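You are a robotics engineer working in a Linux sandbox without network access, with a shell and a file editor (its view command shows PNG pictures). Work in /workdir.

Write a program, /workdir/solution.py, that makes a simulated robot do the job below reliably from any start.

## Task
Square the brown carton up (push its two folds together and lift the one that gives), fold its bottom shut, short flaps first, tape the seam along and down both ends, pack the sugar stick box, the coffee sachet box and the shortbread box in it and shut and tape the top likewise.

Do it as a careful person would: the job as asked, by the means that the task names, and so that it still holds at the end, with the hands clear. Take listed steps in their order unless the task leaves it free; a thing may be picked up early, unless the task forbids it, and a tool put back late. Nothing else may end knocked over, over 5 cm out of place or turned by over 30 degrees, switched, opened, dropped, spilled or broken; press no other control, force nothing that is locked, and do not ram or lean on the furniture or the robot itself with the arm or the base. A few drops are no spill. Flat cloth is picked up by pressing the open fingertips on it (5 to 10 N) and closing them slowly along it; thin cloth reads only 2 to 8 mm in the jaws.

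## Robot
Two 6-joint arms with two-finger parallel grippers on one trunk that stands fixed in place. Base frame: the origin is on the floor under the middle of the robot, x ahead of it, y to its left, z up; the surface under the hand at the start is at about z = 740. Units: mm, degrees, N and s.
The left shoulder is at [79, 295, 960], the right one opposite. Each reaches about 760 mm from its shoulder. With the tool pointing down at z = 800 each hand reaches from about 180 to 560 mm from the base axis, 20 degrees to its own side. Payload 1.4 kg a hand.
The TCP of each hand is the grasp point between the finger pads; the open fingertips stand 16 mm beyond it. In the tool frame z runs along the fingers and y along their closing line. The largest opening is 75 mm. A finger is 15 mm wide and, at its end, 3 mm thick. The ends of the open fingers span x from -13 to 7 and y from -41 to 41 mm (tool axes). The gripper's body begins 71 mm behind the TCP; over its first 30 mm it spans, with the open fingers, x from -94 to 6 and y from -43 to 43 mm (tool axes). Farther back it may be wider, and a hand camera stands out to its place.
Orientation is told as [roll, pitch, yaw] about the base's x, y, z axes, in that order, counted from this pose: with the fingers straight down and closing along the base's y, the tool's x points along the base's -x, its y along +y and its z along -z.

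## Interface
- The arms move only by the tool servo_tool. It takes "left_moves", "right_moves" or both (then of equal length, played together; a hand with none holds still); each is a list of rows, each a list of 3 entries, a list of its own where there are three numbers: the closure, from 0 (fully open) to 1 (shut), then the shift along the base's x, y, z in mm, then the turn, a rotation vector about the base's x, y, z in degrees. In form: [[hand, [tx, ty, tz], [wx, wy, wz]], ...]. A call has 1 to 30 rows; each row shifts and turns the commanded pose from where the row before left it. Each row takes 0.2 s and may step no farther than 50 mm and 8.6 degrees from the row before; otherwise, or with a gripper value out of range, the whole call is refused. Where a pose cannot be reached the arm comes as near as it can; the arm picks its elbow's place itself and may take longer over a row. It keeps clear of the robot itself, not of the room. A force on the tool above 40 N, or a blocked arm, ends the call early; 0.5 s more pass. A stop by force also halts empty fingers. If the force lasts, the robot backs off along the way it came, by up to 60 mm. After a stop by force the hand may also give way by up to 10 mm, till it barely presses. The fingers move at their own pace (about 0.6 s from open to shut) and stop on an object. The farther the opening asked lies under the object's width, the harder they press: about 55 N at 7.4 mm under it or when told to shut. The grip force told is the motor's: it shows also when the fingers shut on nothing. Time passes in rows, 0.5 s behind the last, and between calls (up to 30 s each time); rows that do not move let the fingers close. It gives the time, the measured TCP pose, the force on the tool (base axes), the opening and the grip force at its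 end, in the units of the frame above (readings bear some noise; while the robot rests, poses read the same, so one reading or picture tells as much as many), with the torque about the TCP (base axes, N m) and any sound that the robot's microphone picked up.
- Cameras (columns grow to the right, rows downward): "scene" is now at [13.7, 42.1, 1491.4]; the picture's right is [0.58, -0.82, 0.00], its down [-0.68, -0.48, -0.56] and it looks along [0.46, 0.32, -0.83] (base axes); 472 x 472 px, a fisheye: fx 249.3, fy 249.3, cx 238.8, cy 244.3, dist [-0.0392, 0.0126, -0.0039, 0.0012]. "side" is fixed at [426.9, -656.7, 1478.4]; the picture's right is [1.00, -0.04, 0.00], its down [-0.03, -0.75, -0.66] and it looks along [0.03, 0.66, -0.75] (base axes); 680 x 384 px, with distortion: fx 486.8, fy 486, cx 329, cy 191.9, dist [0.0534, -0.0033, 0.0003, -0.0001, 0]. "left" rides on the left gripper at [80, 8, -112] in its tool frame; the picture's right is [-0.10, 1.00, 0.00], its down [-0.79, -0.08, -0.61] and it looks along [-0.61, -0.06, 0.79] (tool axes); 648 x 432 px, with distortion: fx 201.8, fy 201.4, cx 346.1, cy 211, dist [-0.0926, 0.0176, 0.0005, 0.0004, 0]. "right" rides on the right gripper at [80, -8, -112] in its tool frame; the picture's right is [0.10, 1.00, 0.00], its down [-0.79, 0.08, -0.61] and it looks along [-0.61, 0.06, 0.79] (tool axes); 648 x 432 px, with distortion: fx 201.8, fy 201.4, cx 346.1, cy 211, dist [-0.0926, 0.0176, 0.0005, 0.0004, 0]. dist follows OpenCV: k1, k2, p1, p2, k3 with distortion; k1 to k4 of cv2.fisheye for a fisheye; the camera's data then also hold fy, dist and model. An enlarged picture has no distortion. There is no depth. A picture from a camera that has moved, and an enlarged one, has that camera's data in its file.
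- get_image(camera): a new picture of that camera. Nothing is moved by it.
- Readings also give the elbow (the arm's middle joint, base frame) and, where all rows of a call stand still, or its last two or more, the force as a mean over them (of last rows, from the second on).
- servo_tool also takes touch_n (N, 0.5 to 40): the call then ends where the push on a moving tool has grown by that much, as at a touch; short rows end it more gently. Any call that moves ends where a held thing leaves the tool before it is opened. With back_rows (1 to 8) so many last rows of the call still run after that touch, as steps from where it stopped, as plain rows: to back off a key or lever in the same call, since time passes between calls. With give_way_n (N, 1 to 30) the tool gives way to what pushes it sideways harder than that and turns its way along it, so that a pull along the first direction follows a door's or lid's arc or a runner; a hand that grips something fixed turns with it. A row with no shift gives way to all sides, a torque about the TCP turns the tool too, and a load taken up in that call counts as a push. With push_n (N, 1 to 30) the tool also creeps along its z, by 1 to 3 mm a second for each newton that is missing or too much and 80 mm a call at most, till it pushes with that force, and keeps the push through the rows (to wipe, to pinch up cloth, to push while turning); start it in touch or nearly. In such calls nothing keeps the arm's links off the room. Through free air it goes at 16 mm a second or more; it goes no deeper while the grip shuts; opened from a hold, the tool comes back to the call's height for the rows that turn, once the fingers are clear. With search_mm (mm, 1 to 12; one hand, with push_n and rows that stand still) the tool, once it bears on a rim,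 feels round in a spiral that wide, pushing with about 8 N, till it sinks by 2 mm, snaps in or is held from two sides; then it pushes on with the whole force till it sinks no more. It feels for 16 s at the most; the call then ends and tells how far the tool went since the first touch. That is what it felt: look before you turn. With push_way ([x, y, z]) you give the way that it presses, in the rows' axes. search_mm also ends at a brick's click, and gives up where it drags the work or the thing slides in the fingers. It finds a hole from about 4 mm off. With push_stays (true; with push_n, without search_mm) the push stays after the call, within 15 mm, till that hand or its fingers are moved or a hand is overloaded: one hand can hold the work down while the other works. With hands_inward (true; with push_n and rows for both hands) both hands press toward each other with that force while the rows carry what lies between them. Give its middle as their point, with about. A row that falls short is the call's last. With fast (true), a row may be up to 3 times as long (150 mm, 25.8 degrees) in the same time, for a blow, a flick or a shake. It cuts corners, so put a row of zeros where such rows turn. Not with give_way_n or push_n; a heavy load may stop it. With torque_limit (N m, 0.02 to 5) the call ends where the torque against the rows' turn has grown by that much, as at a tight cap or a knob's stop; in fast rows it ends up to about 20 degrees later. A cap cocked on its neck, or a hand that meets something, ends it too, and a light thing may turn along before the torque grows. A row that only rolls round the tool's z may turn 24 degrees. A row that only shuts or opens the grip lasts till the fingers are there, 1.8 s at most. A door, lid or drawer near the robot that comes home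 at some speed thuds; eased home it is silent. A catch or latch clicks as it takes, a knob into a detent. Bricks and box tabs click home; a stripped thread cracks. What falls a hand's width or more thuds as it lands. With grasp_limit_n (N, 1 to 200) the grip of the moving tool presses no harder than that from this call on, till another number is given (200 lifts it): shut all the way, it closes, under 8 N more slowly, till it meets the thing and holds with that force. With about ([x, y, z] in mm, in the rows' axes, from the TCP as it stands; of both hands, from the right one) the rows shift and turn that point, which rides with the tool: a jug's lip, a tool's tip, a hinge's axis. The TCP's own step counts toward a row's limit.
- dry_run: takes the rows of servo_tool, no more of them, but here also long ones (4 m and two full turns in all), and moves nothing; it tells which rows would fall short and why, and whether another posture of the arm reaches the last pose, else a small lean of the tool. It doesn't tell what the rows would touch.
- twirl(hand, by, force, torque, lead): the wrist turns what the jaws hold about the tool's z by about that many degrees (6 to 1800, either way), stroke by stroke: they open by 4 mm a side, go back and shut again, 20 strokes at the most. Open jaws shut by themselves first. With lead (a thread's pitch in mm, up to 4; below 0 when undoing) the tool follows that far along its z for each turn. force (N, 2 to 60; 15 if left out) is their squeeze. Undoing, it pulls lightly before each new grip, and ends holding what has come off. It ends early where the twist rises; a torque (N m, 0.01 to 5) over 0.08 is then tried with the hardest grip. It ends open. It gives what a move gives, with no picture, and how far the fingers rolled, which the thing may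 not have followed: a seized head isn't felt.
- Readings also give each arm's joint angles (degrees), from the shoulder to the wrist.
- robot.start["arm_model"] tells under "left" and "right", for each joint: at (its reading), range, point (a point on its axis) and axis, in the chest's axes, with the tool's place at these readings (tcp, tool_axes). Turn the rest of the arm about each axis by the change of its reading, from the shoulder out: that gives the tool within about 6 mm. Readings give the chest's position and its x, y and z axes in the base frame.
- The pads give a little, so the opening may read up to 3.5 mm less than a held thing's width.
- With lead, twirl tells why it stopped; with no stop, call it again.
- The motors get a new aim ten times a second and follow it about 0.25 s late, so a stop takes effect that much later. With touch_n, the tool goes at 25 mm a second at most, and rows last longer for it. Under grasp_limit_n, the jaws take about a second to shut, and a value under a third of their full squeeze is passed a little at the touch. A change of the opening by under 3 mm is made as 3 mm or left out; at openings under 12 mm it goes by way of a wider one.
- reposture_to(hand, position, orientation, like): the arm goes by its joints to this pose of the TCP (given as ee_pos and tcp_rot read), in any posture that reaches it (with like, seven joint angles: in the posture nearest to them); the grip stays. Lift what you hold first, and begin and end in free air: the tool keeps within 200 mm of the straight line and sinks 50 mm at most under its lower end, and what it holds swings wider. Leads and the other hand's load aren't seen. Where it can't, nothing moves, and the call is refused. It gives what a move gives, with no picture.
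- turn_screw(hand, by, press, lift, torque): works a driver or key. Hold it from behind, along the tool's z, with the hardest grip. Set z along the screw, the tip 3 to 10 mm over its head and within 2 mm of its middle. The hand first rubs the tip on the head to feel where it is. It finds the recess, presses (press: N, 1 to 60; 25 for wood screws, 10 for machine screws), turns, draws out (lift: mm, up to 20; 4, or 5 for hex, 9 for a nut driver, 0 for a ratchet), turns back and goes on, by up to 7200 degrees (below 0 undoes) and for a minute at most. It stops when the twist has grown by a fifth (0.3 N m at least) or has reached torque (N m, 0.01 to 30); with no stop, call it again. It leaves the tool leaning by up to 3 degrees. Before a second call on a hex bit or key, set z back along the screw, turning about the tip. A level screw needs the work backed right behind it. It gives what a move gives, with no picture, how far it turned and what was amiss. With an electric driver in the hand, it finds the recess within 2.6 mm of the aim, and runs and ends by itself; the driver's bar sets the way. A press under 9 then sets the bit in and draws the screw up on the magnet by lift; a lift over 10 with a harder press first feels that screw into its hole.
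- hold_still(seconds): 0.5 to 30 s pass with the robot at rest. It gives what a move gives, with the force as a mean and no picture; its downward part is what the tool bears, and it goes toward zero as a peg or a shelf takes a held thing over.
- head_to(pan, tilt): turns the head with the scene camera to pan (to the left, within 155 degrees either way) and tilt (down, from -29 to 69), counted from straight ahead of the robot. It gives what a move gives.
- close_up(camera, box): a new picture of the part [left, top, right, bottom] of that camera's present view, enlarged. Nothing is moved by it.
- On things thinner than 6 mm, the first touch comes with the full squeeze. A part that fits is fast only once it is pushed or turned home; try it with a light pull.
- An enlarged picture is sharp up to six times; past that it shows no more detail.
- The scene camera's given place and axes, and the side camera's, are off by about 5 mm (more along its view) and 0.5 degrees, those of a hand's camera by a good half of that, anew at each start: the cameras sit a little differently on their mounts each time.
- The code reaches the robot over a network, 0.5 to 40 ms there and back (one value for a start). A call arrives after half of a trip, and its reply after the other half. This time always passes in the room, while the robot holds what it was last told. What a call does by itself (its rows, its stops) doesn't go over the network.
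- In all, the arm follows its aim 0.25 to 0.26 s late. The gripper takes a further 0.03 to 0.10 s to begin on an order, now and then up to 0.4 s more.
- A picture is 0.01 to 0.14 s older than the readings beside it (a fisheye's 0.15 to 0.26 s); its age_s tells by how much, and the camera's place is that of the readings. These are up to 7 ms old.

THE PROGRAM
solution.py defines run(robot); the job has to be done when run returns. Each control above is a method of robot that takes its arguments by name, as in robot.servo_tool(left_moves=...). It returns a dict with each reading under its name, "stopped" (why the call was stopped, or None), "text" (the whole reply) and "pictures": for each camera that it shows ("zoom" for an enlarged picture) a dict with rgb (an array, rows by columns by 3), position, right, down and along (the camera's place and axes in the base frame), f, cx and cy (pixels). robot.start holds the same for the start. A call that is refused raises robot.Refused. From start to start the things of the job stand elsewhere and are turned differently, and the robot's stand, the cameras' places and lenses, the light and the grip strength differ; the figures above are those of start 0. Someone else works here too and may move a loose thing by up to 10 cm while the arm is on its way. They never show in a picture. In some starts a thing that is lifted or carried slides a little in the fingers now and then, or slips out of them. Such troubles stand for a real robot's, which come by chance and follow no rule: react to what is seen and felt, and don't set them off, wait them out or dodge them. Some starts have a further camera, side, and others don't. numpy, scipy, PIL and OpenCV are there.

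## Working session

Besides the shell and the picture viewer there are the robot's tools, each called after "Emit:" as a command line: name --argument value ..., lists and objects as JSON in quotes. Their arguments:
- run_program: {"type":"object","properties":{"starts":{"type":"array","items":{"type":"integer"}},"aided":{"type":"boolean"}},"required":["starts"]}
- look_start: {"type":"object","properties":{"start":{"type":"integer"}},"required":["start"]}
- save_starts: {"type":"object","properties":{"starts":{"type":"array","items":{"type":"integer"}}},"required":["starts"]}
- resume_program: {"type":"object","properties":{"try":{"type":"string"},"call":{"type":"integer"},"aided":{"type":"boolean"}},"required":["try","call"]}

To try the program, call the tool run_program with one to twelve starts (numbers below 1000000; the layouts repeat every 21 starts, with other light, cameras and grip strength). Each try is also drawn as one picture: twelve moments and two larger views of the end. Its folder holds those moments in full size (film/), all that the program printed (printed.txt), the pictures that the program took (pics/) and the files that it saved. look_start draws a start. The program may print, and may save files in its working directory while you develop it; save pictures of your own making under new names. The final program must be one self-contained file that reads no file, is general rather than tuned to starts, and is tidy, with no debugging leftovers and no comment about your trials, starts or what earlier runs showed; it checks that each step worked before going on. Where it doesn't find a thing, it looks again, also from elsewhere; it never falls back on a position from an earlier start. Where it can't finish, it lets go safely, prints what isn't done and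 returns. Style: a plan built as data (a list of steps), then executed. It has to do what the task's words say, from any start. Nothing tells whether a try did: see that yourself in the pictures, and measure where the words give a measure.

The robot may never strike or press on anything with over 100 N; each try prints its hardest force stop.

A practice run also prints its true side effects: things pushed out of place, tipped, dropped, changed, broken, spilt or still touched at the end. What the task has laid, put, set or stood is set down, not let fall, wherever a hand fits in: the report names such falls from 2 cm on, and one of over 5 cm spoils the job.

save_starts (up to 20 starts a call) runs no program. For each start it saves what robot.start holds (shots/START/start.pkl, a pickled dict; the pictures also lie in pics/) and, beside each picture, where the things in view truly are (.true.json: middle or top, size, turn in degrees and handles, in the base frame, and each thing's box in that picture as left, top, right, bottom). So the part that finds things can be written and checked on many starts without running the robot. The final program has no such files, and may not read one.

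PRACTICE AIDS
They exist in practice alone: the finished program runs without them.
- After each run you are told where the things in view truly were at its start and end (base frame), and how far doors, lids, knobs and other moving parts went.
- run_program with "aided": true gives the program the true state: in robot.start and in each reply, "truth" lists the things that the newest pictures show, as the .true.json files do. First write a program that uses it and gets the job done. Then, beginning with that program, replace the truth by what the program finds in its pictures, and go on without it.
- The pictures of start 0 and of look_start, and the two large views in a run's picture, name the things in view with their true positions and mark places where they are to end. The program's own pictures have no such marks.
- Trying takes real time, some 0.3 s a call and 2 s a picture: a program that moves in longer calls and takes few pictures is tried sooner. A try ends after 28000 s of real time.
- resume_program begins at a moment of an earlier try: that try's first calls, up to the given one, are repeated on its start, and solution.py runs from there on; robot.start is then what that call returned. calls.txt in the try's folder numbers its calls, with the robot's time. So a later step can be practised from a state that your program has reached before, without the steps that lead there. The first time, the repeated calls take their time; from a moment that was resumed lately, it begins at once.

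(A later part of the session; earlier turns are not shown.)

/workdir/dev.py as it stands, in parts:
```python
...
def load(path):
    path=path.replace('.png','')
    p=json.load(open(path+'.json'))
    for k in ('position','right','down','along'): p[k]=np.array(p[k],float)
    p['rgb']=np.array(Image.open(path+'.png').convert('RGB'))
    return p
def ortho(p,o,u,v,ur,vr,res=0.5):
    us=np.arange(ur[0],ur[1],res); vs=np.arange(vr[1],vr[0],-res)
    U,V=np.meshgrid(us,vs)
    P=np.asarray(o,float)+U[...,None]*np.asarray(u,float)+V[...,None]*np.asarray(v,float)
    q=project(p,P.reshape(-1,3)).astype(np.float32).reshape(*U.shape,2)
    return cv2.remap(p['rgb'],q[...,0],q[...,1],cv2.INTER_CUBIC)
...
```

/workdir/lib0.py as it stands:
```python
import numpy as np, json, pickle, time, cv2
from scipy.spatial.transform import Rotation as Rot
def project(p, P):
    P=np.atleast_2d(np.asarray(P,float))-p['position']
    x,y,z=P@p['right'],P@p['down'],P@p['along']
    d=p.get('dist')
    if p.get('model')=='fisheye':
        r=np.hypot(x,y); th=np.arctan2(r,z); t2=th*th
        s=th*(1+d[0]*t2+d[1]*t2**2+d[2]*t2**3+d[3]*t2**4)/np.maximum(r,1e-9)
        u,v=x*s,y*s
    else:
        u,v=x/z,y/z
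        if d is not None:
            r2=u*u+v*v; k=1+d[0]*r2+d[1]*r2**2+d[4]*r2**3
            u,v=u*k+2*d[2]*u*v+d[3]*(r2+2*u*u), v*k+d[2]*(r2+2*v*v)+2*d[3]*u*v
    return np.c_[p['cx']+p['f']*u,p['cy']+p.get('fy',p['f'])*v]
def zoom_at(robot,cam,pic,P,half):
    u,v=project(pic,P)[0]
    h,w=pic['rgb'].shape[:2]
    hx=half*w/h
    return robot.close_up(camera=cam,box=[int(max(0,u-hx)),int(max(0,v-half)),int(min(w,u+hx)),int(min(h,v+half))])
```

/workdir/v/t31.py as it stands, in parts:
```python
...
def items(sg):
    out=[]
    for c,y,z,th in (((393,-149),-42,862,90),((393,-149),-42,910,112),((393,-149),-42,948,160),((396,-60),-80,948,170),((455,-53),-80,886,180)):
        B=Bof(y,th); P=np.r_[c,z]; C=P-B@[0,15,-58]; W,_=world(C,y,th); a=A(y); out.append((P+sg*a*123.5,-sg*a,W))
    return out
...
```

View /workdir/runs/085_start1/film.png

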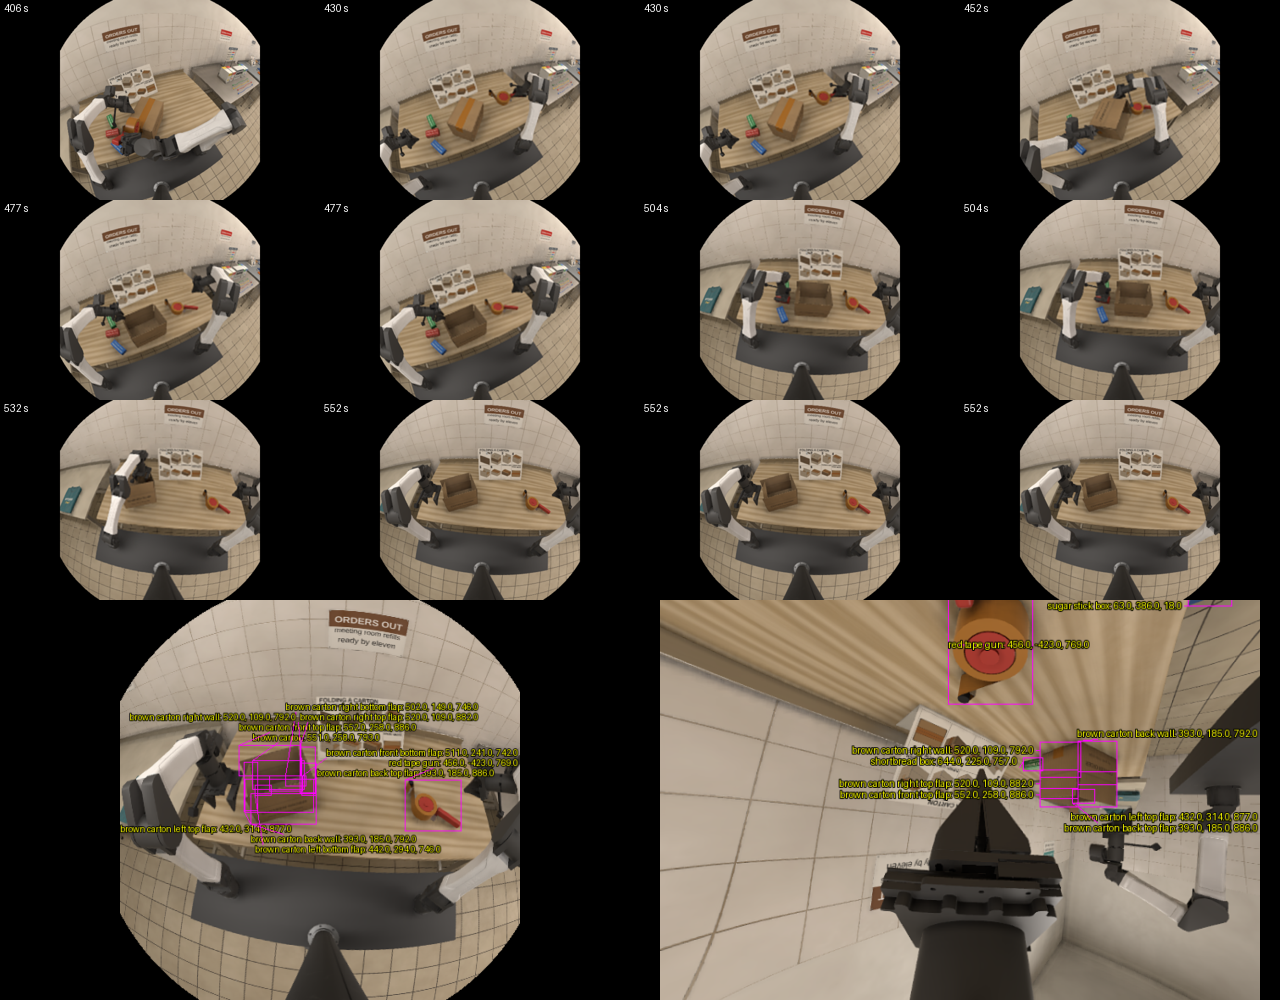

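```bash
cd /workdir && cat runs/085_start1/printed.txt | cut -c1-220; cat runs/056_start1/solution.py; cat runs/055_start1/printed.txt | cut -c1-200; cat runs/072_start1/printed.txt | cut -c1-200
```

```text
127 left off [ 432. -106.  876.] yaw -42 az 0 tz -90 bb=90 fb=90 lb=93 lW=88 rb=90 el[ 3. -0. -1.] er[ -6.  -3. -28.]
129 back [ 432. -106.  876.] yaw -42 az 0 tz -90 bb=90 fb=90 lb=93 lW=88 rb=90 el[ 3. -0. -1.] er[ -9.   1. -36.]
132 down [ 432. -106.  876.] yaw -42 az 0 tz -90 bb=90 fb=90 lb=93 lW=88 rb=90 el[ 2. -0. -1.] er[-4. -4.  0.]
21.8
134 beside [ 432. -106.  876.] yaw -42 az 0 tz -90 bb=90 fb=90 lb=93 lW=88 rb=90 el[ 2. -1.  3.] er[-4. -1. -2.]
135 squeezed [ 437. -108.  876.] yaw -41 az 0 tz -90 bb=90 fb=90 lb=93 lW=88 rb=90 el[-30.  13. -40.] er[ 25. -27.  -8.]
137 down [ 442. -107.  838.] yaw -41 az 0 tz 14 bb=90 fb=90 lb=90 lW=88 rb=90 el[-32.   4. -26.] er[ 32. -30.  11.]
138 let go [ 446. -100.  828.] yaw -45 az 0 tz -0 bb=90 fb=90 lb=90 lW=88 rb=90 el[ 2. -3.  1.] er[-3.  1. -1.]
140 before [ 446. -100.  828.] yaw -45 az 0 tz -0 bb=90 fb=90 lb=90 lW=88 rb=90 el[2. 0. 5.] er[-2.  0. -2.]
141 in [ 446. -100.  828.] yaw -45 az 0 tz -0 bb=90 fb=90 lb=90 lW=88 rb=90 el[0. 2. 0.] er[-2.  0. -2.]
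142 hooked [478. -69. 842.] yaw -45 az 0 tz 26 bb=90 fb=90 ft=3 lb=90 lW=88 rb=90 el[-0. -3.  4.] er[-2.  0. -2.]
!!  stopped in row 2 (left hand): the held thing left the tool; the commanded pose is now the measured one []
143 shut [520. -62. 842.] yaw -49 az 0 tz 28 bb=90 fb=90 ft=-3 lb=90 lW=88 rb=90 el[0. 0. 0.] er[0. 0. 0.]
2.9
144 half [450. -64. 832.] yaw -68 az 1 tz 59 bb=90 fb=90 ft=-2 lb=90 lW=88 rb=90 el[ -0.   3. -11.] er[ 0.  0. -0.]
145 turned [380. -66. 802.] yaw -86 az 3 tz 86 bb=90 fb=90 lb=90 lW=88 rb=90 el[-2.  3. -1.] er[ 0.  0. -0.]
146 down [382. -68. 797.] yaw -85 az 2 tz 88 bb=90 fb=90 ft=3 lb=90 lW=88 rb=90 el[ 1. -0. 15.] er[ 0.  0. -0.]
147 free [382. -69. 792.] yaw -85 az 0 tz 90 bb=90 fb=90 lb=90 lW=88 rb=90 el[-2. -0. -6.] er[ 0.  0. -0.]
width 52.0
!!  stopped in row 4 (left hand): the held thing left the tool; the commanded pose is now the measured one []
153 over [382. -69. 792.] yaw -85 az 0 tz 90 bb=90 fb=90 lb=90 lW=88 rb=90 el[0. 0. 0.] er[0. 0. 0.]
    [324.0, 179.0, 758.0] 0
!! margin  left -32.7 26 34 [ 52.1  90.  -18.9   0.   90.  -33. ]
!!  None ['left hand out of reach, approached as far as the arm can: row 20 (row 20: joint 4 at its end (1 is at the shoulder); short by 6.0 mm and 3.0 degrees)']
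154 in [ 390. -150.  792.] yaw -84 az 0 tz 90 bb=90 fb=90 lb=90 lt=2 lW=88 rb=90 el[0. 0. 0.] er[0. 0. 0.]
!! margin  left -26.4 28 29 [ 49.6  90.  -12.7   0.   90.  -35.4]
!!  None ['left hand out of reach, approached as far as the arm can: row 22 (row 22: joint 4 at its end (1 is at the shoulder); short by 8.0 mm and 0.0 degrees)']
155 down [ 396. -169.  792.] yaw -86 az 0 tz 90 bb=90 fb=90 lb=90 lt=45 lW=88 rb=90 el[0. 0. 0.] er[0. 0. 0.]
!! margin  left -32.7 11 29 [ 52.1  90.  -18.9   0.   90.  -33. ]
!!  None ['left hand out of reach, approached as far as the arm can: row 3 (row 3: joint 4 at its end (1 is at the shoulder); short by 26.0 mm and 0.0 degrees)']
156 out [ 391. -178.  792.] yaw -84 az 0 tz 90 bb=90 fb=90 lb=90 lt=44 lW=88 rb=90 el[0. 0. 0.] er[-0. -0.  0.]
    sugar stick box u,n,z -363 -28 758.0 yaw 113 0 True
width 50.4
160 over [424. -36. 792.] yaw -90 az 0 tz 90 bb=90 fb=90 lb=90 lt=22 lW=88 rb=90 el[ -5.   6. -34.] er[-0. -0.  0.]
    [417.0, 0.0, 954.0] 8
!! margin  left -34.2 10 19 [ 46.6  90.  -20.5   0.   90.  -43. ]
!!  None ['left hand out of reach, approached as far as the arm can: row 4 (row 4: joint 4 at its end (1 is at the shoulder); short by 6.0 mm and 1.0 degrees)']
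161 in [424. -36. 792.] yaw -90 az 0 tz 90 bb=90 fb=90 lb=90 lt=22 lW=88 rb=90 el[0. 0. 0.] er[0. 0. 0.]
162 down [424. -36. 792.] yaw -90 az 0 tz 90 bb=90 fb=90 lb=90 lt=39 lW=88 rb=90 el[1. 4. 8.] er[0. 0. 0.]
!! margin  left -34.2 10 28 [ 46.6  90.  -20.5   0.   90.  -43. ]
!!  None ['left hand out of reach, approached as far as the arm can: row 9 (row 9: joint 4 at its end (1 is at the shoulder); short by 14.0 mm and 0.0 degrees)']
163 out [421. -44. 792.] yaw -91 az 0 tz 90 bb=90 fb=90 lb=90 lt=22 lW=88 rb=90 el[0. 0. 0.] er[0. 0. 0.]
    coffee sachet box u,n,z 22 -28 766.0 yaw 1 3 True
dragged [582. 190. 757.] 12.0 -> [629.0, 217.0, 757.0] 10.0
!! margin  left -83.4 9 12 [  8.   90.  -69.7   0.   90.   18. ]
!!  None ['left hand out of reach, approached as far as the arm can: row 8 (row 8: joint 4 at its end (1 is at the shoulder); short by 9.0 mm and 4.0 degrees)']
!! margin  left -63.3 9 10 [  8.   90.  -49.6   0.   90.   18. ]
!!  None ['left hand out of reach, approached as far as the arm can: row 1 (row 1: joint 4 at its end (1 is at the shoulder); short by 9.0 mm and 2.0 degrees)']
!! margin  left -63.3 4 5 [  8.   90.  -49.6   0.   90.   18. ]
!!  None ["left hand out of reach, approached as far as the arm can: row 1 (row 1: the arm can't take that pose from this posture; short by 19.0 mm and 3.0 degrees)"]
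width 43.6
!! margin  left -80.8 2 20 [  8.  90. -67.   0.  90.  18.]
!!  None ["left hand out of reach, approached as far as the arm can: row 1 (row 1: the arm can't take that pose from this posture; short by 15.0 mm and 6.0 degrees)"]
171 over [477. 228. 813.] yaw -71 az 0 tz 75 bb=90 fb=90 ft=-3 lb=90 lt=29 lW=88 rb=90 el[0. 0. 0.] er[0. 0. 0.]
    [641.0, 222.0, 757.0] 0
172 in [472. 221. 792.] yaw -67 az 0 tz 90 bb=90 fb=90 lb=90 lt=29 lW=88 rb=90 el[ 1.  4. -2.] er[0. 0. 0.]
173 down [472. 221. 792.] yaw -67 az 0 tz 90 bb=90 fb=90 lb=90 lt=29 lW=88 rb=90 el[2. 3. 0.] er[0. 0. 0.]
174 out [472. 221. 792.] yaw -67 az 0 tz 90 bb=90 fb=90 lb=90 lt=29 lW=88 rb=90 el[-1.  1. -5.] er[0. 0. 0.]
    shortbread box u,n,z 64 160 757.0 yaw 79 0 True
import sys; sys.path.insert(0,'/workdir')
from lab import *
def run(robot):
    b=Lab(robot); b.resume('055_start1',61)
    C=np.array([390,-110,877.]); a=A(-72); n=np.cross(Z,a)
    b.go(right=[(C+Z*150+a*30,wedge(a,25,28,-10),1),(C+Z*160+a*200-n*40,wedge(a,30,45,-30),1)],step=30)
    C=np.array([380,-40,877.]); a=A(-88); n=np.cross(Z,a)
    b.go(left=(*base(C,a,-85,60),1),step=10,turn=3); b.st('placed')
    p,R=rbase(C,a,70,55)
    b.go(right=[(p-R[:,2]*70,R,0),(p,R,0)],step=25,turn=8); b.go(right=[(p,R,.5),(p,R,1)]); b.st('gripped')
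    p,R=base(C,a,-85,60); b.go(left=[(p,R,.6),(p,R,.6),(p-R[:,2]*90,R,.6)]); b.st('left off')
    P=lambda *k:shortL(C,a,*k)
    p,R,_=P(0,0,30); b.go(left=[(p-a*30,R,1),(p,R,1)],step=30,turn=8); b.st('beside')
    b.go(left=[P(0,0,4),P(5,2),P(15,5),P(30,5)],step=8); b.st(30)
    for f0 in (60,90,125): b.go(left=[P(f0-20,5),P(f0-10,5),P(f0,5)],step=10); b.st(f0)
    b.call('hold_still',seconds=15); b.st('held')
    b.go(left=[P(f,0,4) for f in np.linspace(125,70,5)]+[P(60,0,30),P(30,0,50)],step=12); b.st('released')
    for f in (15,30,45,55): b.go(right=(*rbase(C,a,70,55,f),1),turn=4); b.st(f'back {f}')
    b.pic('scene'); b.st('rest')
47 gripped [ 422. -124.  877.] yaw -57 az 0 tz -90 bb=2 lW=80 el[-0. -0.  6.] er[-2. -1.  1.]
48 placed [ 386. -113.  876.] yaw -73 az 0 tz -90 bb=2 lW=88 el[-2. -3.  6.] er[-2. -1.  1.]
50 gripped [ 388. -119.  877.] yaw -73 az 0 tz -90 bb=2 lb=-2 lW=93 rb=2 el[-1. -3.  6.] er[ 3. -7.  4.]
52 bent [ 388. -114.  877.] yaw -72 az 0 tz -89 bb=3 lW=90 rb=51 el[-1. -2.  6.] er[ 4. -1.  8.]
53 left it [ 389. -113.  876.] yaw -73 az 0 tz -90 bb=2 lW=90 rb=27 el[-1. -2.  6.] er[-1. -2. -3.]
54 beside [ 389. -113.  876.] yaw -72 az 0 tz -90 bb=2 lW=90 rb=27 el[-1. -2.  6.] er[ 0. -0.  0.]
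55 45 [ 388. -113.  876.] yaw -73 az 0 tz -90 bb=2 lW=90 rb=48 el[-1. -2.  6.] er[13. -7. 10.]
56 60 [ 388. -113.  876.] yaw -73 az 0 tz nan bb=2 lW=90 rb=60 el[-1. -2.  6.] er[20. -4. 18.]
57 90 [ 387. -114.  876.] yaw -73 az 0 tz -90 bb=2 lW=90 rb=83 el[-2. -2.  6.] er[24.  8. 20.]
58 120 [ 386. -117.  876.] yaw -73 az 0 tz -90 bb=2 lW=92 rb=107 el[-2. -3.  6.] er[24. 17. 20.]
59 150 [ 386. -117.  876.] yaw -73 az 0 tz -90 bb=2 lW=92 rb=143 el[-2. -3.  6.] er[-2. 12.  5.]
60 held [ 386. -118.  876.] yaw -73 az 0 tz -90 bb=2 lW=92 rb=144 el[-2. -3.  6.] er[-2. 11.  5.]
61 released [ 386. -118.  876.] yaw -73 az 0 tz nan bb=2 lW=92 rb=87 el[-2. -3.  6.] er[-0. -1. -1.]
63 beside [ 392. -114.  880.] yaw -73 az 0 tz -88 bb=-3 lW=91 rb=87 el[ 3. -1.  7.] er[0. 2. 1.]
64 45 [ 418. -122.  878.] yaw -67 az 0 tz -89 bb=-2 lW=92 rb=87 el[14. -2.  7.] er[-7. 54. 29.]
65 60 [ 424. -122.  876.] yaw -66 az 0 tz -90 bb=-2 bt=4 lW=92 rb=87 el[16. -2.  7.] er[-7. 59. 40.]
66 90 [ 425. -121.  876.] yaw -66 az 0 tz -90 bb=-2 bt=5 lW=92 rb=87 el[17. -2.  7.] er[-10.  63.  69.]
67 120 [ 428. -119.  877.] yaw -66 az 0 tz -90 bb=-3 bt=8 ft=-2 lW=92 rb=87 el[20.  1.  7.] er[ 1. 59. 86.]
68 150 [ 437. -112.  878.] yaw -66 az 2 tz -88 bt=15 ft=-9 lb=-5 lW=92 rb=87 el[26.  8.  5.] er[  9.  55. 101.]
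69 held [ 438. -110.  878.] yaw -67 az 2 tz -88 bt=16 ft=-10 lb=-6 lW=92 rb=87 el[27.  9.  5.] er[ 11.  58. 100.]
70 released [ 427. -132.  880.] yaw -66 az 2 tz -88 bb=-2 bt=5 lb=2 lW=92 rb=87 el[18. -8.  8.] er[-9. 43. 17.]
71 rest [ 427. -132.  880.] yaw -66 az 2 tz -88 bb=-2 bt=5 lb=2 lW=92 rb=87 el[18. -8.  8.] er[-9. 43. 17.]
79 right off [384. -46. 877.] yaw -88 az 0 tz -90 fb=-2 lb=93 lW=88 rb=87 el[ 0. -2.  2.] er[ 0. -2. -4.]
21.8
84 placed [435. -99. 883.] yaw -45 az 0 tz -86 lb=93 lW=88 rb=87 el[3. 4. 3.] er[-2. -3. -3.]
85 bent [ 431. -108.  881.] yaw -45 az 2 tz -88 fb=54 lb=93 lW=90 rb=88 el[6. 0. 6.] er[-2. -3. -3.]
86 on it [ 432. -107.  879.] yaw -44 az 1 tz -89 fb=54 lb=93 lW=89 rb=87 el[5. 0. 6.] er[-2. -2.  7.]
87 let go [ 436. -102.  876.] yaw -43 az 0 tz -90 fb=46 lb=93 lW=88 rb=87 el[ 0. -3.  1.] er[-1. -1.  8.]
88 pinned [ 432. -106.  876.] yaw -43 az 0 tz -90 fb=90 ft=3 lb=93 lW=88 rb=90 el[ 0. -3.  1.] er[34. 18. 45.]
90 gripped [ 432. -106.  876.] yaw -43 az 0 tz -90 bb=2 fb=90 ft=3 lb=93 lW=88 rb=90 el[ 0.  2. -2.] er[34. 18. 45.]
92 bent [ 431. -106.  876.] yaw -43 az 0 tz -90 bb=62 fb=90 ft=3 lb=93 lW=88 rb=91 el[ 3.  4. -2.] er[33. 18. 45.]
93 let go [ 431. -106.  876.] yaw -43 az 0 tz -90 bb=34 fb=90 ft=3 lb=93 lW=88 rb=91 el[ 2. -3.  1.] er[33. 18. 45.]
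94 behind [ 431. -106.  876.] yaw -43 az 0 tz -90 bb=34 fb=90 ft=3 lb=93 lW=88 rb=91 el[-1.  0. -3.] er[33. 18. 45.]
95 50 [ 431. -106.  876.] yaw -43 az 0 tz -90 bb=61 fb=90 ft=3 lb=93 lW=88 rb=91 el[27. -3. 30.] er[33. 18. 45.]
96 70 [ 431. -106.  876.] yaw -43 az 0 tz -90 bb=82 fb=90 ft=3 lb=93 lW=88 rb=91 el[ 25. -15.  38.] er[33. 18. 45.]
97 90 [ 431. -106.  876.] yaw -43 az 0 tz -90 bb=86 fb=90 ft=3 lb=93 lW=88 rb=91 el[ 31. -30.  57.] er[33. 18. 45.]
98 hold [ 431. -106.  876.] yaw -43 az 0 tz -90 bb=90 fb=90 ft=3 lb=93 lW=88 rb=91 el[ 40. -40.  60.] er[33. 18. 45.]
100 at gun [ 431. -106.  876.] yaw -43 az 0 tz -90 bb=90 fb=90 ft=3 lb=93 lW=88 rb=90 el[ 40. -40.  61.] er[-1. -1.  2.]
21.8
102 gun up [ 431. -106.  876.] yaw -43 az 0 tz -90 bb=90 fb=90 ft=3 lb=93 lW=88 rb=90 el[ 40. -40.  61.] er[ -7.  -6. -14.]
[(871, 114), (872, 87), (874, 55), (880, 42), (889, 63), (891, 101), (911, 149), (951, 205)]
107 beside roller(u,n,z)=[181.1  -6.  -45.4] psi=4 F[-2.8  0.6 -4.7] [ 431. -106.  876.] yaw -43 az 0 tz -90 bb=90 fb=90 ft=2 lb=93 lW=88 rb=90 el[ 40. -40.  61.] er[-10.  -1. -36.]
     [('red tape gun', {'centre': [581.0, -265.0, 1031.0], 'yaw': -19.0, 'tilt': 93, 'foot_top_z': [870.0, 1192.0], 'n': 107})]
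```

```bash
cd /workdir && cut -c1-250 runs/025_start1/printed.txt | tail -32; cut -c1-200 runs/026_start1/printed.txt | head -8; cut -c1-200 runs/032_start1/printed.txt | head -4; cut -c1-200 runs/037_start1/printed.txt;  cut -c1-200 runs/040_start1/printed.txt | tail -10
```

```text
[ 0.  -0.5 -0.8] [ 0.  -0.1 -1. ]
#3 t=4.4  l p[467.9  81.4 771.1] e[ 1.9 -1.5  3.9] er[ 0.1 -0.4  0. ] F[ 0.5 -0.1  2.7] w0.0 | r p[ 485.7 -368.5  775.7] e[3.9 0.9 5.4] er[ 0.2 -0.2 -0.1] F[-9.1  1.3  2.1] w0.0 
#4 t=5.8  l p[463.6  86.2 755.6] e[ 3.9 -3.8 15.3] er[-1.2 -0.4  0.1] F[ 1.9 -0.2  4.1] w0.0 | r p[ 484.4 -368.9  762.4] e[2.6 0.5 4.1] er[ 0.2 -0.2  0. ] F[-0.6  0.2  0.2] w0.0 
#5 t=7.1  l p[461.5  62.5 755.6] e[0.  2.3 6.4] er[ 0.6  0.1 -0.3] F[-12.5   3.    4.2] w0.0 
   truth [471.0, -66.0, 742.0] -88.0 0  bW=178.0 lW=2.0 rW=2.0
#6 t=9.1  l p[461.3  64.4 753.2] e[ 19.1 -17.2  44.8] er[-6.6 -2.6  0.7] F[ 3.7 -0.7 13.1] w0.0 
   truth [471.0, -66.0, 742.0] -88.0 0  bW=178.0 lW=2.0 rW=2.0
#7 t=10.8 f5 dz0 l p[460.5  63.3 753.5] e[ 23.3 -14.1  45.6] er[-6.3 -2.7  0.9] F[ 2.4  3.  14.7] w0.0 | r p[ 482.5 -354.5  757.5] e[  3.  -24.1   0.7] er[-3.5 -0.6 -1.1] F[ 3.4 -5.8  0.2] w0.0 
   truth [470.0, -66.0, 742.0] -87.0 0  bW=178.0 lW=2.0 rW=2.0
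      tilt L -0.1989515332148594 R 0.5985933795723822 dR [ 0.2  1.2 -0.8] dL [ 1.1 -0.8  0.3]
#8 t=12.5 f12 dz10 l p[459.9  62.1 753.9] e[22.4  4.7 37.7] er[-3.1 -2.   2.2] F[-2.   7.6 13.6] w0.0 | r p[ 484.4 -351.4  763.1] e[  8.7 -54.4  -3.5] er[-9.2 -2.1 -1.4] F[ -0.1 -11.8  -0.6] w0.0 
   truth [471.0, -65.0, 744.0] -87.0 1  bW=178.0 lW=2.0 rW=2.0
      tilt L -0.49999682688980013 R 0.5944824131372505 dR [-2.9  3.2  4.8] dL [ 2.2 -1.5  0.7]
#9 t=13.9 f16 dz12 l p[459.7  61.4 754.6] e[22.5 15.3 33.4] er[-1.  -1.3  3.1] F[ 1.9 10.  13.3] w0.0 | r p[ 486.3 -349.7  766. ] e[ 13.6 -71.6  -3.3] er[-12.6  -3.1  -1.4] F[  1.5 -14.5  -1.1] w0.0 
   truth [472.0, -65.0, 744.0] -86.0 1  bW=178.0 lW=2.0 rW=2.0
      tilt L -0.5023447713492623 R 0.4938724363961803 dR [-4.5  5.2  7.7] dL [ 2.9 -1.7  1.4]
#10 t=15.2 f20 dz14 l p[459.4  61.  754.8] e[22.9 26.1 28.2] er[ 0.9 -1.1  3.7] F[-1.  12.3 13.4] w0.0 | r p[ 487.2 -347.6  770.6] e[ 18.  -88.2  -2.1] er[-15.6  -4.1  -1.4] F[  0.  -16.4   0.3] w0.0 
   truth [472.0, -65.0, 745.0] -86.0 1  bW=176.8 lW=3.2 rW=3.2
      tilt L -0.6023424867056683 R 0.6936848303527945 dR [-6.6  6.2 12.3] dL [ 3.3 -2.   1.6]
#11 t=16.6 f24 dz16 l p[458.6  60.7 755.1] e[23.1 36.8 23. ] er[ 3.1 -0.6  4.3] F[-1.9 15.1 11.7] w0.0 | r p[ 487.9 -345.2  772.2] e[  22.6 -104.2   -4.6] er[-18.5  -5.2  -1.2] F[  1.  -20.4  -0.5] w0.0 
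   truth [472.0, -64.0, 742.0] -86.0 0  bW=173.0 lW=7.0 rW=7.0
      tilt L -0.4020793672313273 R 0.8954198781660851 dR [-9.   6.9 13.9] dL [ 3.6 -2.8  1.9]
#12 t=17.9 f28 dz18 l p[458.2  60.4 755.5] e[24.1 47.4 17.6] er[ 5.3 -0.4  5.2] F[ 2.4 17.3 11.7] w0.0 | r p[ 488.6 -342.8  775.5] e[  27.7 -119.9   -5.9] er[-21.6  -6.4  -1.3] F[  3.6 -23.5   1.3] w0.0 
   truth [472.0, -63.0, 742.0] -86.0 0  bW=171.8 lW=8.2 rW=8.2
      tilt L -0.30417660557532505 R 0.9947028344806772 dR [-11.3   7.7  17.2] dL [ 3.9 -3.2  2.3]
#13 t=19.2 f28 dz30 l p[458.1  60.5 755.4] e[24.  47.5 17.5] er[ 5.3 -0.4  5.2] F[ 1.6 17.3 12.7] w0.0 | r p[ 488.4 -340.6  788.9] e[  27.1 -117.7   -4.7] er[-21.2  -6.5  -1.3] F[  3.4 -23.1   1.7] w0.0 
   truth [472.0, -63.0, 742.0] -86.0 0  bW=167.2 lW=12.8 rW=12.8
      tilt L -0.30417660557532505 R 1.3943182793754774 dR [-13.5   7.6  30.6] dL [ 3.8 -3.3  2.2]
#14 t=21.5  l p[459.4  64.8 755.1] e[ 6.2 -2.1 17. ] er[-1.6 -0.5  0.6] F[2.3 1.1 4.7] w0.0 | r p[ 493.  -348.7  790.8] e[  3.1 -20.4   3.3] er[-3.8 -1.1 -0.7] F[-10.3  -3.7   1.2] w0.0 
     al 7.1 7.1 [473.0, -63.0, 747.0] -85.0 3
#15 t=25.2  r p[ 482.7 -193.1  924.3] e[  2.7 -13.6   7.8] er[-2.4 -1.1  0.1] F[-16.4  -7.4  -2.3] w0.0 
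     al 88.5 88.5 [474.0, -65.0, 743.0] -85.0 1
#16 t=28.6  l p[465.8  77.9 809.8] e[ 3.5  2.  -0. ] er[0.5 0.1 0.9] F[1.4 2.4 2.5] w0.0 
     al 98.8 98.8 [471.0, -54.0, 774.0] -83.0 15
!! margin  right -11.9 7 8 [ 22.9  69.   15.3  99.9 101.7  19.4]
#18 t=30.2  r p[ 480.7 -171.8  917.9] e[  3.  -27.3  15.3] er[ 5.  -1.1  0.3] F[-2.1 -2.8  1. ] w0.0  right hand out of reach, approached as far as the arm can: row 5 (row 5: joint 4 at its end (1 is 
16 pressed al 90.9 [474.0, -65.0, 743.0] -85.0 1 lb 0.0 True eL [ 6.3 -2.3 16.9] eR [  9.6 -12.   35.1]
18 left off al 90.2 [474.0, -65.0, 742.0] -85.0 0 lb 0.0 True eL [-0.8 -0.2 -4.8] eR [  9.6 -12.1  35.2]
19 ready al 90.2 [474.0, -65.0, 742.0] -85.0 0 lb 0.0 True eL [3.5 1.5 1.8] eR [  9.6 -12.   35.2]
20 fold 30 al 90.2 [474.0, -65.0, 742.0] -85.0 0 lb 11.7 True eL [ -3.9  22.7 -13.8] eR [  9.6 -12.1  35.2]
19 left away [474. -64. 829.] yaw -85 az 0 tz -0 lW=90 el[ 4.  0. -0.] er[ 10. -12.  35.]
20 goal 120 [466.  -4. 808.] yaw -86 az 1 tz 0 lW=130 el[ 4. -0. -0.] er[ 2. -5.  3.]
21   held [466.  -3. 808.] yaw -86 az 1 tz 0 lW=130 el[ 3.  0. -0.] er[ 2. -4.  3.]
22   back [470. -37. 826.] yaw -86 az 0 tz -0 lW=104 el[ 3. -0. -0.] er[-1.  0. -1.]
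23   let go [474. -96. 820.] yaw -86 az -0 tz 0 lW=63 el[ 3.  0. -0.] er[-1. -3.  1.]
24   again [470. -49. 828.] yaw -86 az 0 tz 0 lW=96 el[ 3.  0. -0.] er[ 9. -4. 26.]
25 goal 135 [464.  16. 804.] yaw -87 az 1 tz 0 lW=135 el[ 3.  0. -0.] er[  5. -13.  21.]
26   held [464.  17. 804.] yaw -87 az 1 tz -0 lW=135 el[ 3. -0. -0.] er[  5. -12.  21.]
27   back [466. -24. 826.] yaw -87 az 0 tz 0 lW=103 el[ 3. -0. -0.] er[-0.  1. -2.]
28   let go [468. -38. 828.] yaw -87 az 0 tz 0 lW=94 el[ 3.  0. -0.] er[-1.  0. -1.]
29   again [466. -17. 824.] yaw -87 az 0 tz 0 lW=108 el[ 3.  0. -0.] er[ 1. -3.  4.]
30 goal 150 [464.  35. 804.] yaw -87 az 1 tz -0 lW=135 el[ 3.  0. -0.] er[ 10. -28.  58.]
31   held [464.  36. 804.] yaw -87 az 1 tz -0 lW=135 el[ 3.  0. -0.] er[ 10. -28.  57.]
32   back [466.  -6. 827.] yaw -87 az 0 tz 0 lW=102 el[ 3.  0. -0.] er[ 0.  0. -2.]
33 off [466. -18. 828.] yaw -87 az 0 tz 0 lW=94 el[ 3.  0. -0.] er[ 1.  1. -3.]
34   free [466. -18. 828.] yaw -87 az 0 tz 0 lW=94 el[ 3.  0. -0.] er[ 1.  0. -3.]
36 start [466. -18. 828.] yaw -87 az 0 tz 0 lW=94 el[ 3. -0. -0.] er[-2. -1.  0.]
37 before [466. -18. 828.] yaw -87 az 0 tz 0 lW=94 el[ 2. -0.  4.] er[-2. -1.  0.]
38 in [466. -18. 828.] yaw -87 az 0 tz 0 lW=94 el[-1.  2. -0.] er[-2. -1.  0.]
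39 hooked [545. -16. 865.] yaw -93 az 0 tz -19 ft=2 lW=88 el[-3.  1. -2.] er[-2. -1.  0.]
40 shut [547. -15. 876.] yaw -94 az 0 tz -25 bb=-3 ft=2 lW=88 el[-4.  1. -5.] er[-2. -1.  0.]
2.7
41 half [490. -63. 908.] yaw -76 az 3 tz -55 bb=-2 lW=87 el[-0.  4. -3.] er[-2. -1.  0.]
42 turned [ 417. -117.  887.] yaw -57 az 6 tz -84 bb=4 ft=3 lW=80 el[1. 5. 3.] er[-2. -1.  0.]
43 down [ 420. -120.  884.] yaw -57 az 4 tz -86 bb=4 lW=80 el[ 5. -2. 26.] er[-2. -1.  0.]
44 free [ 422. -124.  876.] yaw -56 az 0 tz -90 lW=80 el[ 1. -1. -1.] er[-2. -1.  1.]
```

```bash
cd /workdir && python3 - <<'E'
import pickle,json,glob
for s in range(21):
    st=pickle.load(open(f'shots/{s}/start.pkl','rb'))
    if s==0: print(st.keys()); print({k:v for k,v in st['pictures']['scene'].items() if k!='rgb'})
    T={}
    for f in glob.glob(f'shots/{s}/pics/*.true.json'):
        for t in json.load(open(f))['things']: T[t['name']]=t
    print(s,st['left_ee_pos'],st['left_tcp_rot'],st['right_ee_pos'],st['right_tcp_rot'],list(st['pictures']),[k for k in T if 'carton' not in k and 'box' not in k], [ (k,T[k]['centre']) for k in T if k=='brown carton left wall' and 'brown carton' not in T])
E
```

```text
dict_keys(['stopped', 'text', 'time_s', 'left_ee_pos', 'left_tcp_rot', 'left_wrist_force', 'left_moment', 'left_grip_width', 'left_finger_force', 'left_joint angles', 'left_elbow', 'right_ee_pos', 'right_tcp_rot', 'right_wrist_force', 'right_moment', 'right_grip_width', 'right_finger_force', 'right_joint angles', 'right_elbow', 'chest position', 'chest axes', 'head pan, tilt', 'pictures', 'arm_model'])
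{'position': array([  13.7,   42.1, 1491.4]), 'right': array([ 0.5762, -0.8173,  0.    ]), 'down': array([-0.6774, -0.4776, -0.5594]), 'along': array([ 0.4572,  0.3224, -0.8289]), 'f': 249.3, 'cx': 238.8, 'cy': 244.3, 'fy': 249.3, 'dist': array([-0.0392,  0.0126, -0.0039,  0.0012]), 'model': 'fisheye', 'age_s': 0.231}
0 [326.7, 223.7, 1009.4] [-0.3, -0.5, 0.1] [268.1, -47.7, 959.5] [0.5, 0.1, 0.2] ['scene', 'right', 'left', 'side'] [] []
1 [342.5, 200.3, 959.3] [0.4, -0.3, 0.1] [260.1, -86.7, 1003.5] [-0.1, -0.4, 0.2] ['scene', 'right', 'left', 'side'] [] []
2 [343.5, 246.5, 1013.3] [-0.4, -0.5, 0.1] [264.4, -63.7, 995.7] [0.4, 0.2, 0.4] ['scene', 'right', 'left', 'side'] [] []
3 [233.1, 494.9, 999.8] [1.3, 0.2, 0.2] [311.8, -108.3, 959.4] [-0.4, 1.2, 0.1] ['scene', 'right', 'left', 'side'] [] []
4 [282.5, 427.4, 955.8] [0.9, 0.6, 0.0] [288.7, -168.0, 1027.3] [0.3, 0.0, 0.0] ['scene', 'right', 'left', 'side'] [] []
5 [279.0, 437.7, 957.0] [0.7, 0.8, 0.0] [292.2, -162.6, 1016.1] [0.6, -0.2, -0.1] ['scene', 'right', 'left', 'side'] [] []
6 [289.2, 169.3, 1023.6] [0.2, -0.4, -0.1] [270.6, -45.0, 958.4] [0.1, -0.4, 0.1] ['scene', 'right', 'left', 'side'] [] [('brown carton left wall', [512.0, 14.0, 749.0])]
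7 [282.3, 180.3, 1002.1] [0.1, -0.3, 0.0] [264.3, -73.8, 987.4] [0.1, -0.5, 0.1] ['scene', 'right', 'left', 'side'] [] []
8 [285.5, 425.7, 992.1] [1.1, 0.3, 0.2] [346.4, -189.0, 959.2] [0.4, 0.1, 0.0] ['scene', 'right', 'left', 'side'] [] []
9 [324.4, 87.5, 958.3] [0.0, -0.5, 0.1] [328.4, -219.0, 958.5] [0.4, -0.2, 0.0] ['scene', 'right', 'left', 'side'] [] []
10 [289.9, 165.3, 1017.1] [-0.5, 0.0, 0.0] [266.1, -67.6, 995.0] [1.2, -0.7, -0.7] ['scene', 'right', 'left', 'side'] [] []
11 [347.1, 507.5, 947.3] [1.5, -0.8, -0.1] [354.9, -173.6, 959.0] [0.3, 0.0, -0.1] ['scene', 'right', 'left', 'side'] ['red tape gun'] []
12 [284.5, 173.3, 993.7] [-0.3, 0.3, 0.0] [321.1, -91.2, 958.6] [0.8, -0.3, -0.4] ['scene', 'right', 'left', 'side'] [] [('brown carton left wall', [495.0, 20.0, 749.0])]
13 [328.5, 222.0, 958.6] [0.1, -0.4, 0.1] [310.9, -123.6, 984.5] [0.4, -0.2, -0.1] ['scene', 'right', 'left', 'side'] [] []
14 [288.7, 427.2, 966.6] [1.3, -0.6, 0.4] [335.6, -208.0, 982.7] [0.5, -0.2, 0.0] ['scene', 'right', 'left', 'side'] [] []
15 [256.7, 96.0, 1016.0] [-0.1, -0.3, -0.1] [314.4, -113.1, 959.6] [0.4, -0.1, 0.0] ['scene', 'right', 'left', 'side'] [] []
16 [275.9, 443.2, 1015.8] [0.8, 0.0, 0.0] [295.4, -155.7, 990.8] [0.5, 0.0, 0.0] ['scene', 'right', 'left', 'side'] [] []
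17 [353.0, 180.4, 958.4] [0.3, -0.3, 0.0] [255.9, -97.5, 1017.1] [-0.3, -0.1, 0.2] ['scene', 'right', 'left', 'side'] [] []
18 [300.9, 145.8, 1001.6] [-0.5, 0.0, 0.1] [306.1, -131.8, 959.6] [0.5, 0.0, 0.1] ['scene', 'right', 'left', 'side'] [] []
19 [324.3, 81.1, 959.2] [0.5, 0.1, 0.1] [296.9, -153.7, 980.0] [0.5, -0.1, -0.1] ['scene', 'right', 'left', 'side'] [] []
20 [268.6, 455.2, 958.0] [0.9, 0.4, 0.2] [356.8, -170.6, 959.3] [0.5, -0.2, 0.0] ['scene', 'right', 'left', 'side'] [] []
```

```bash
cd /workdir
python3 - <<'E'
import numpy as np,cv2,glob
from dev import *
ims=[]
for s in range(21):
    p=load(f'shots/{s}/pics/000_side.png') if glob.glob(f'shots/{s}/pics/000_side.png') else load(f'shots/{s}/pics/000_scene.png')
    im=ortho(p,[0,0,740],[0,-1,0],[1,0,0],(-800,700),(100,1000),5)
    for x in (300,700): cv2.line(im,(0,int((1000-x)/5)),(300,int((1000-x)/5)),(0,255,255),1)
    for y in (0,400): cv2.line(im,(int((800-y)/5),0),(int((800-y)/5),180),(0,255,255),1)
    cv2.putText(im,str(s),(3,15),0,.6,(255,0,0),2); ims.append(im)
while len(ims)%4: ims.append(ims[0]*0)
cv2.imwrite('v/a.png',np.vstack([np.hstack(ims[i:i+4]) for i in range(0,len(ims),4)])[...,::-1])
E
```

```text
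(no output)
```

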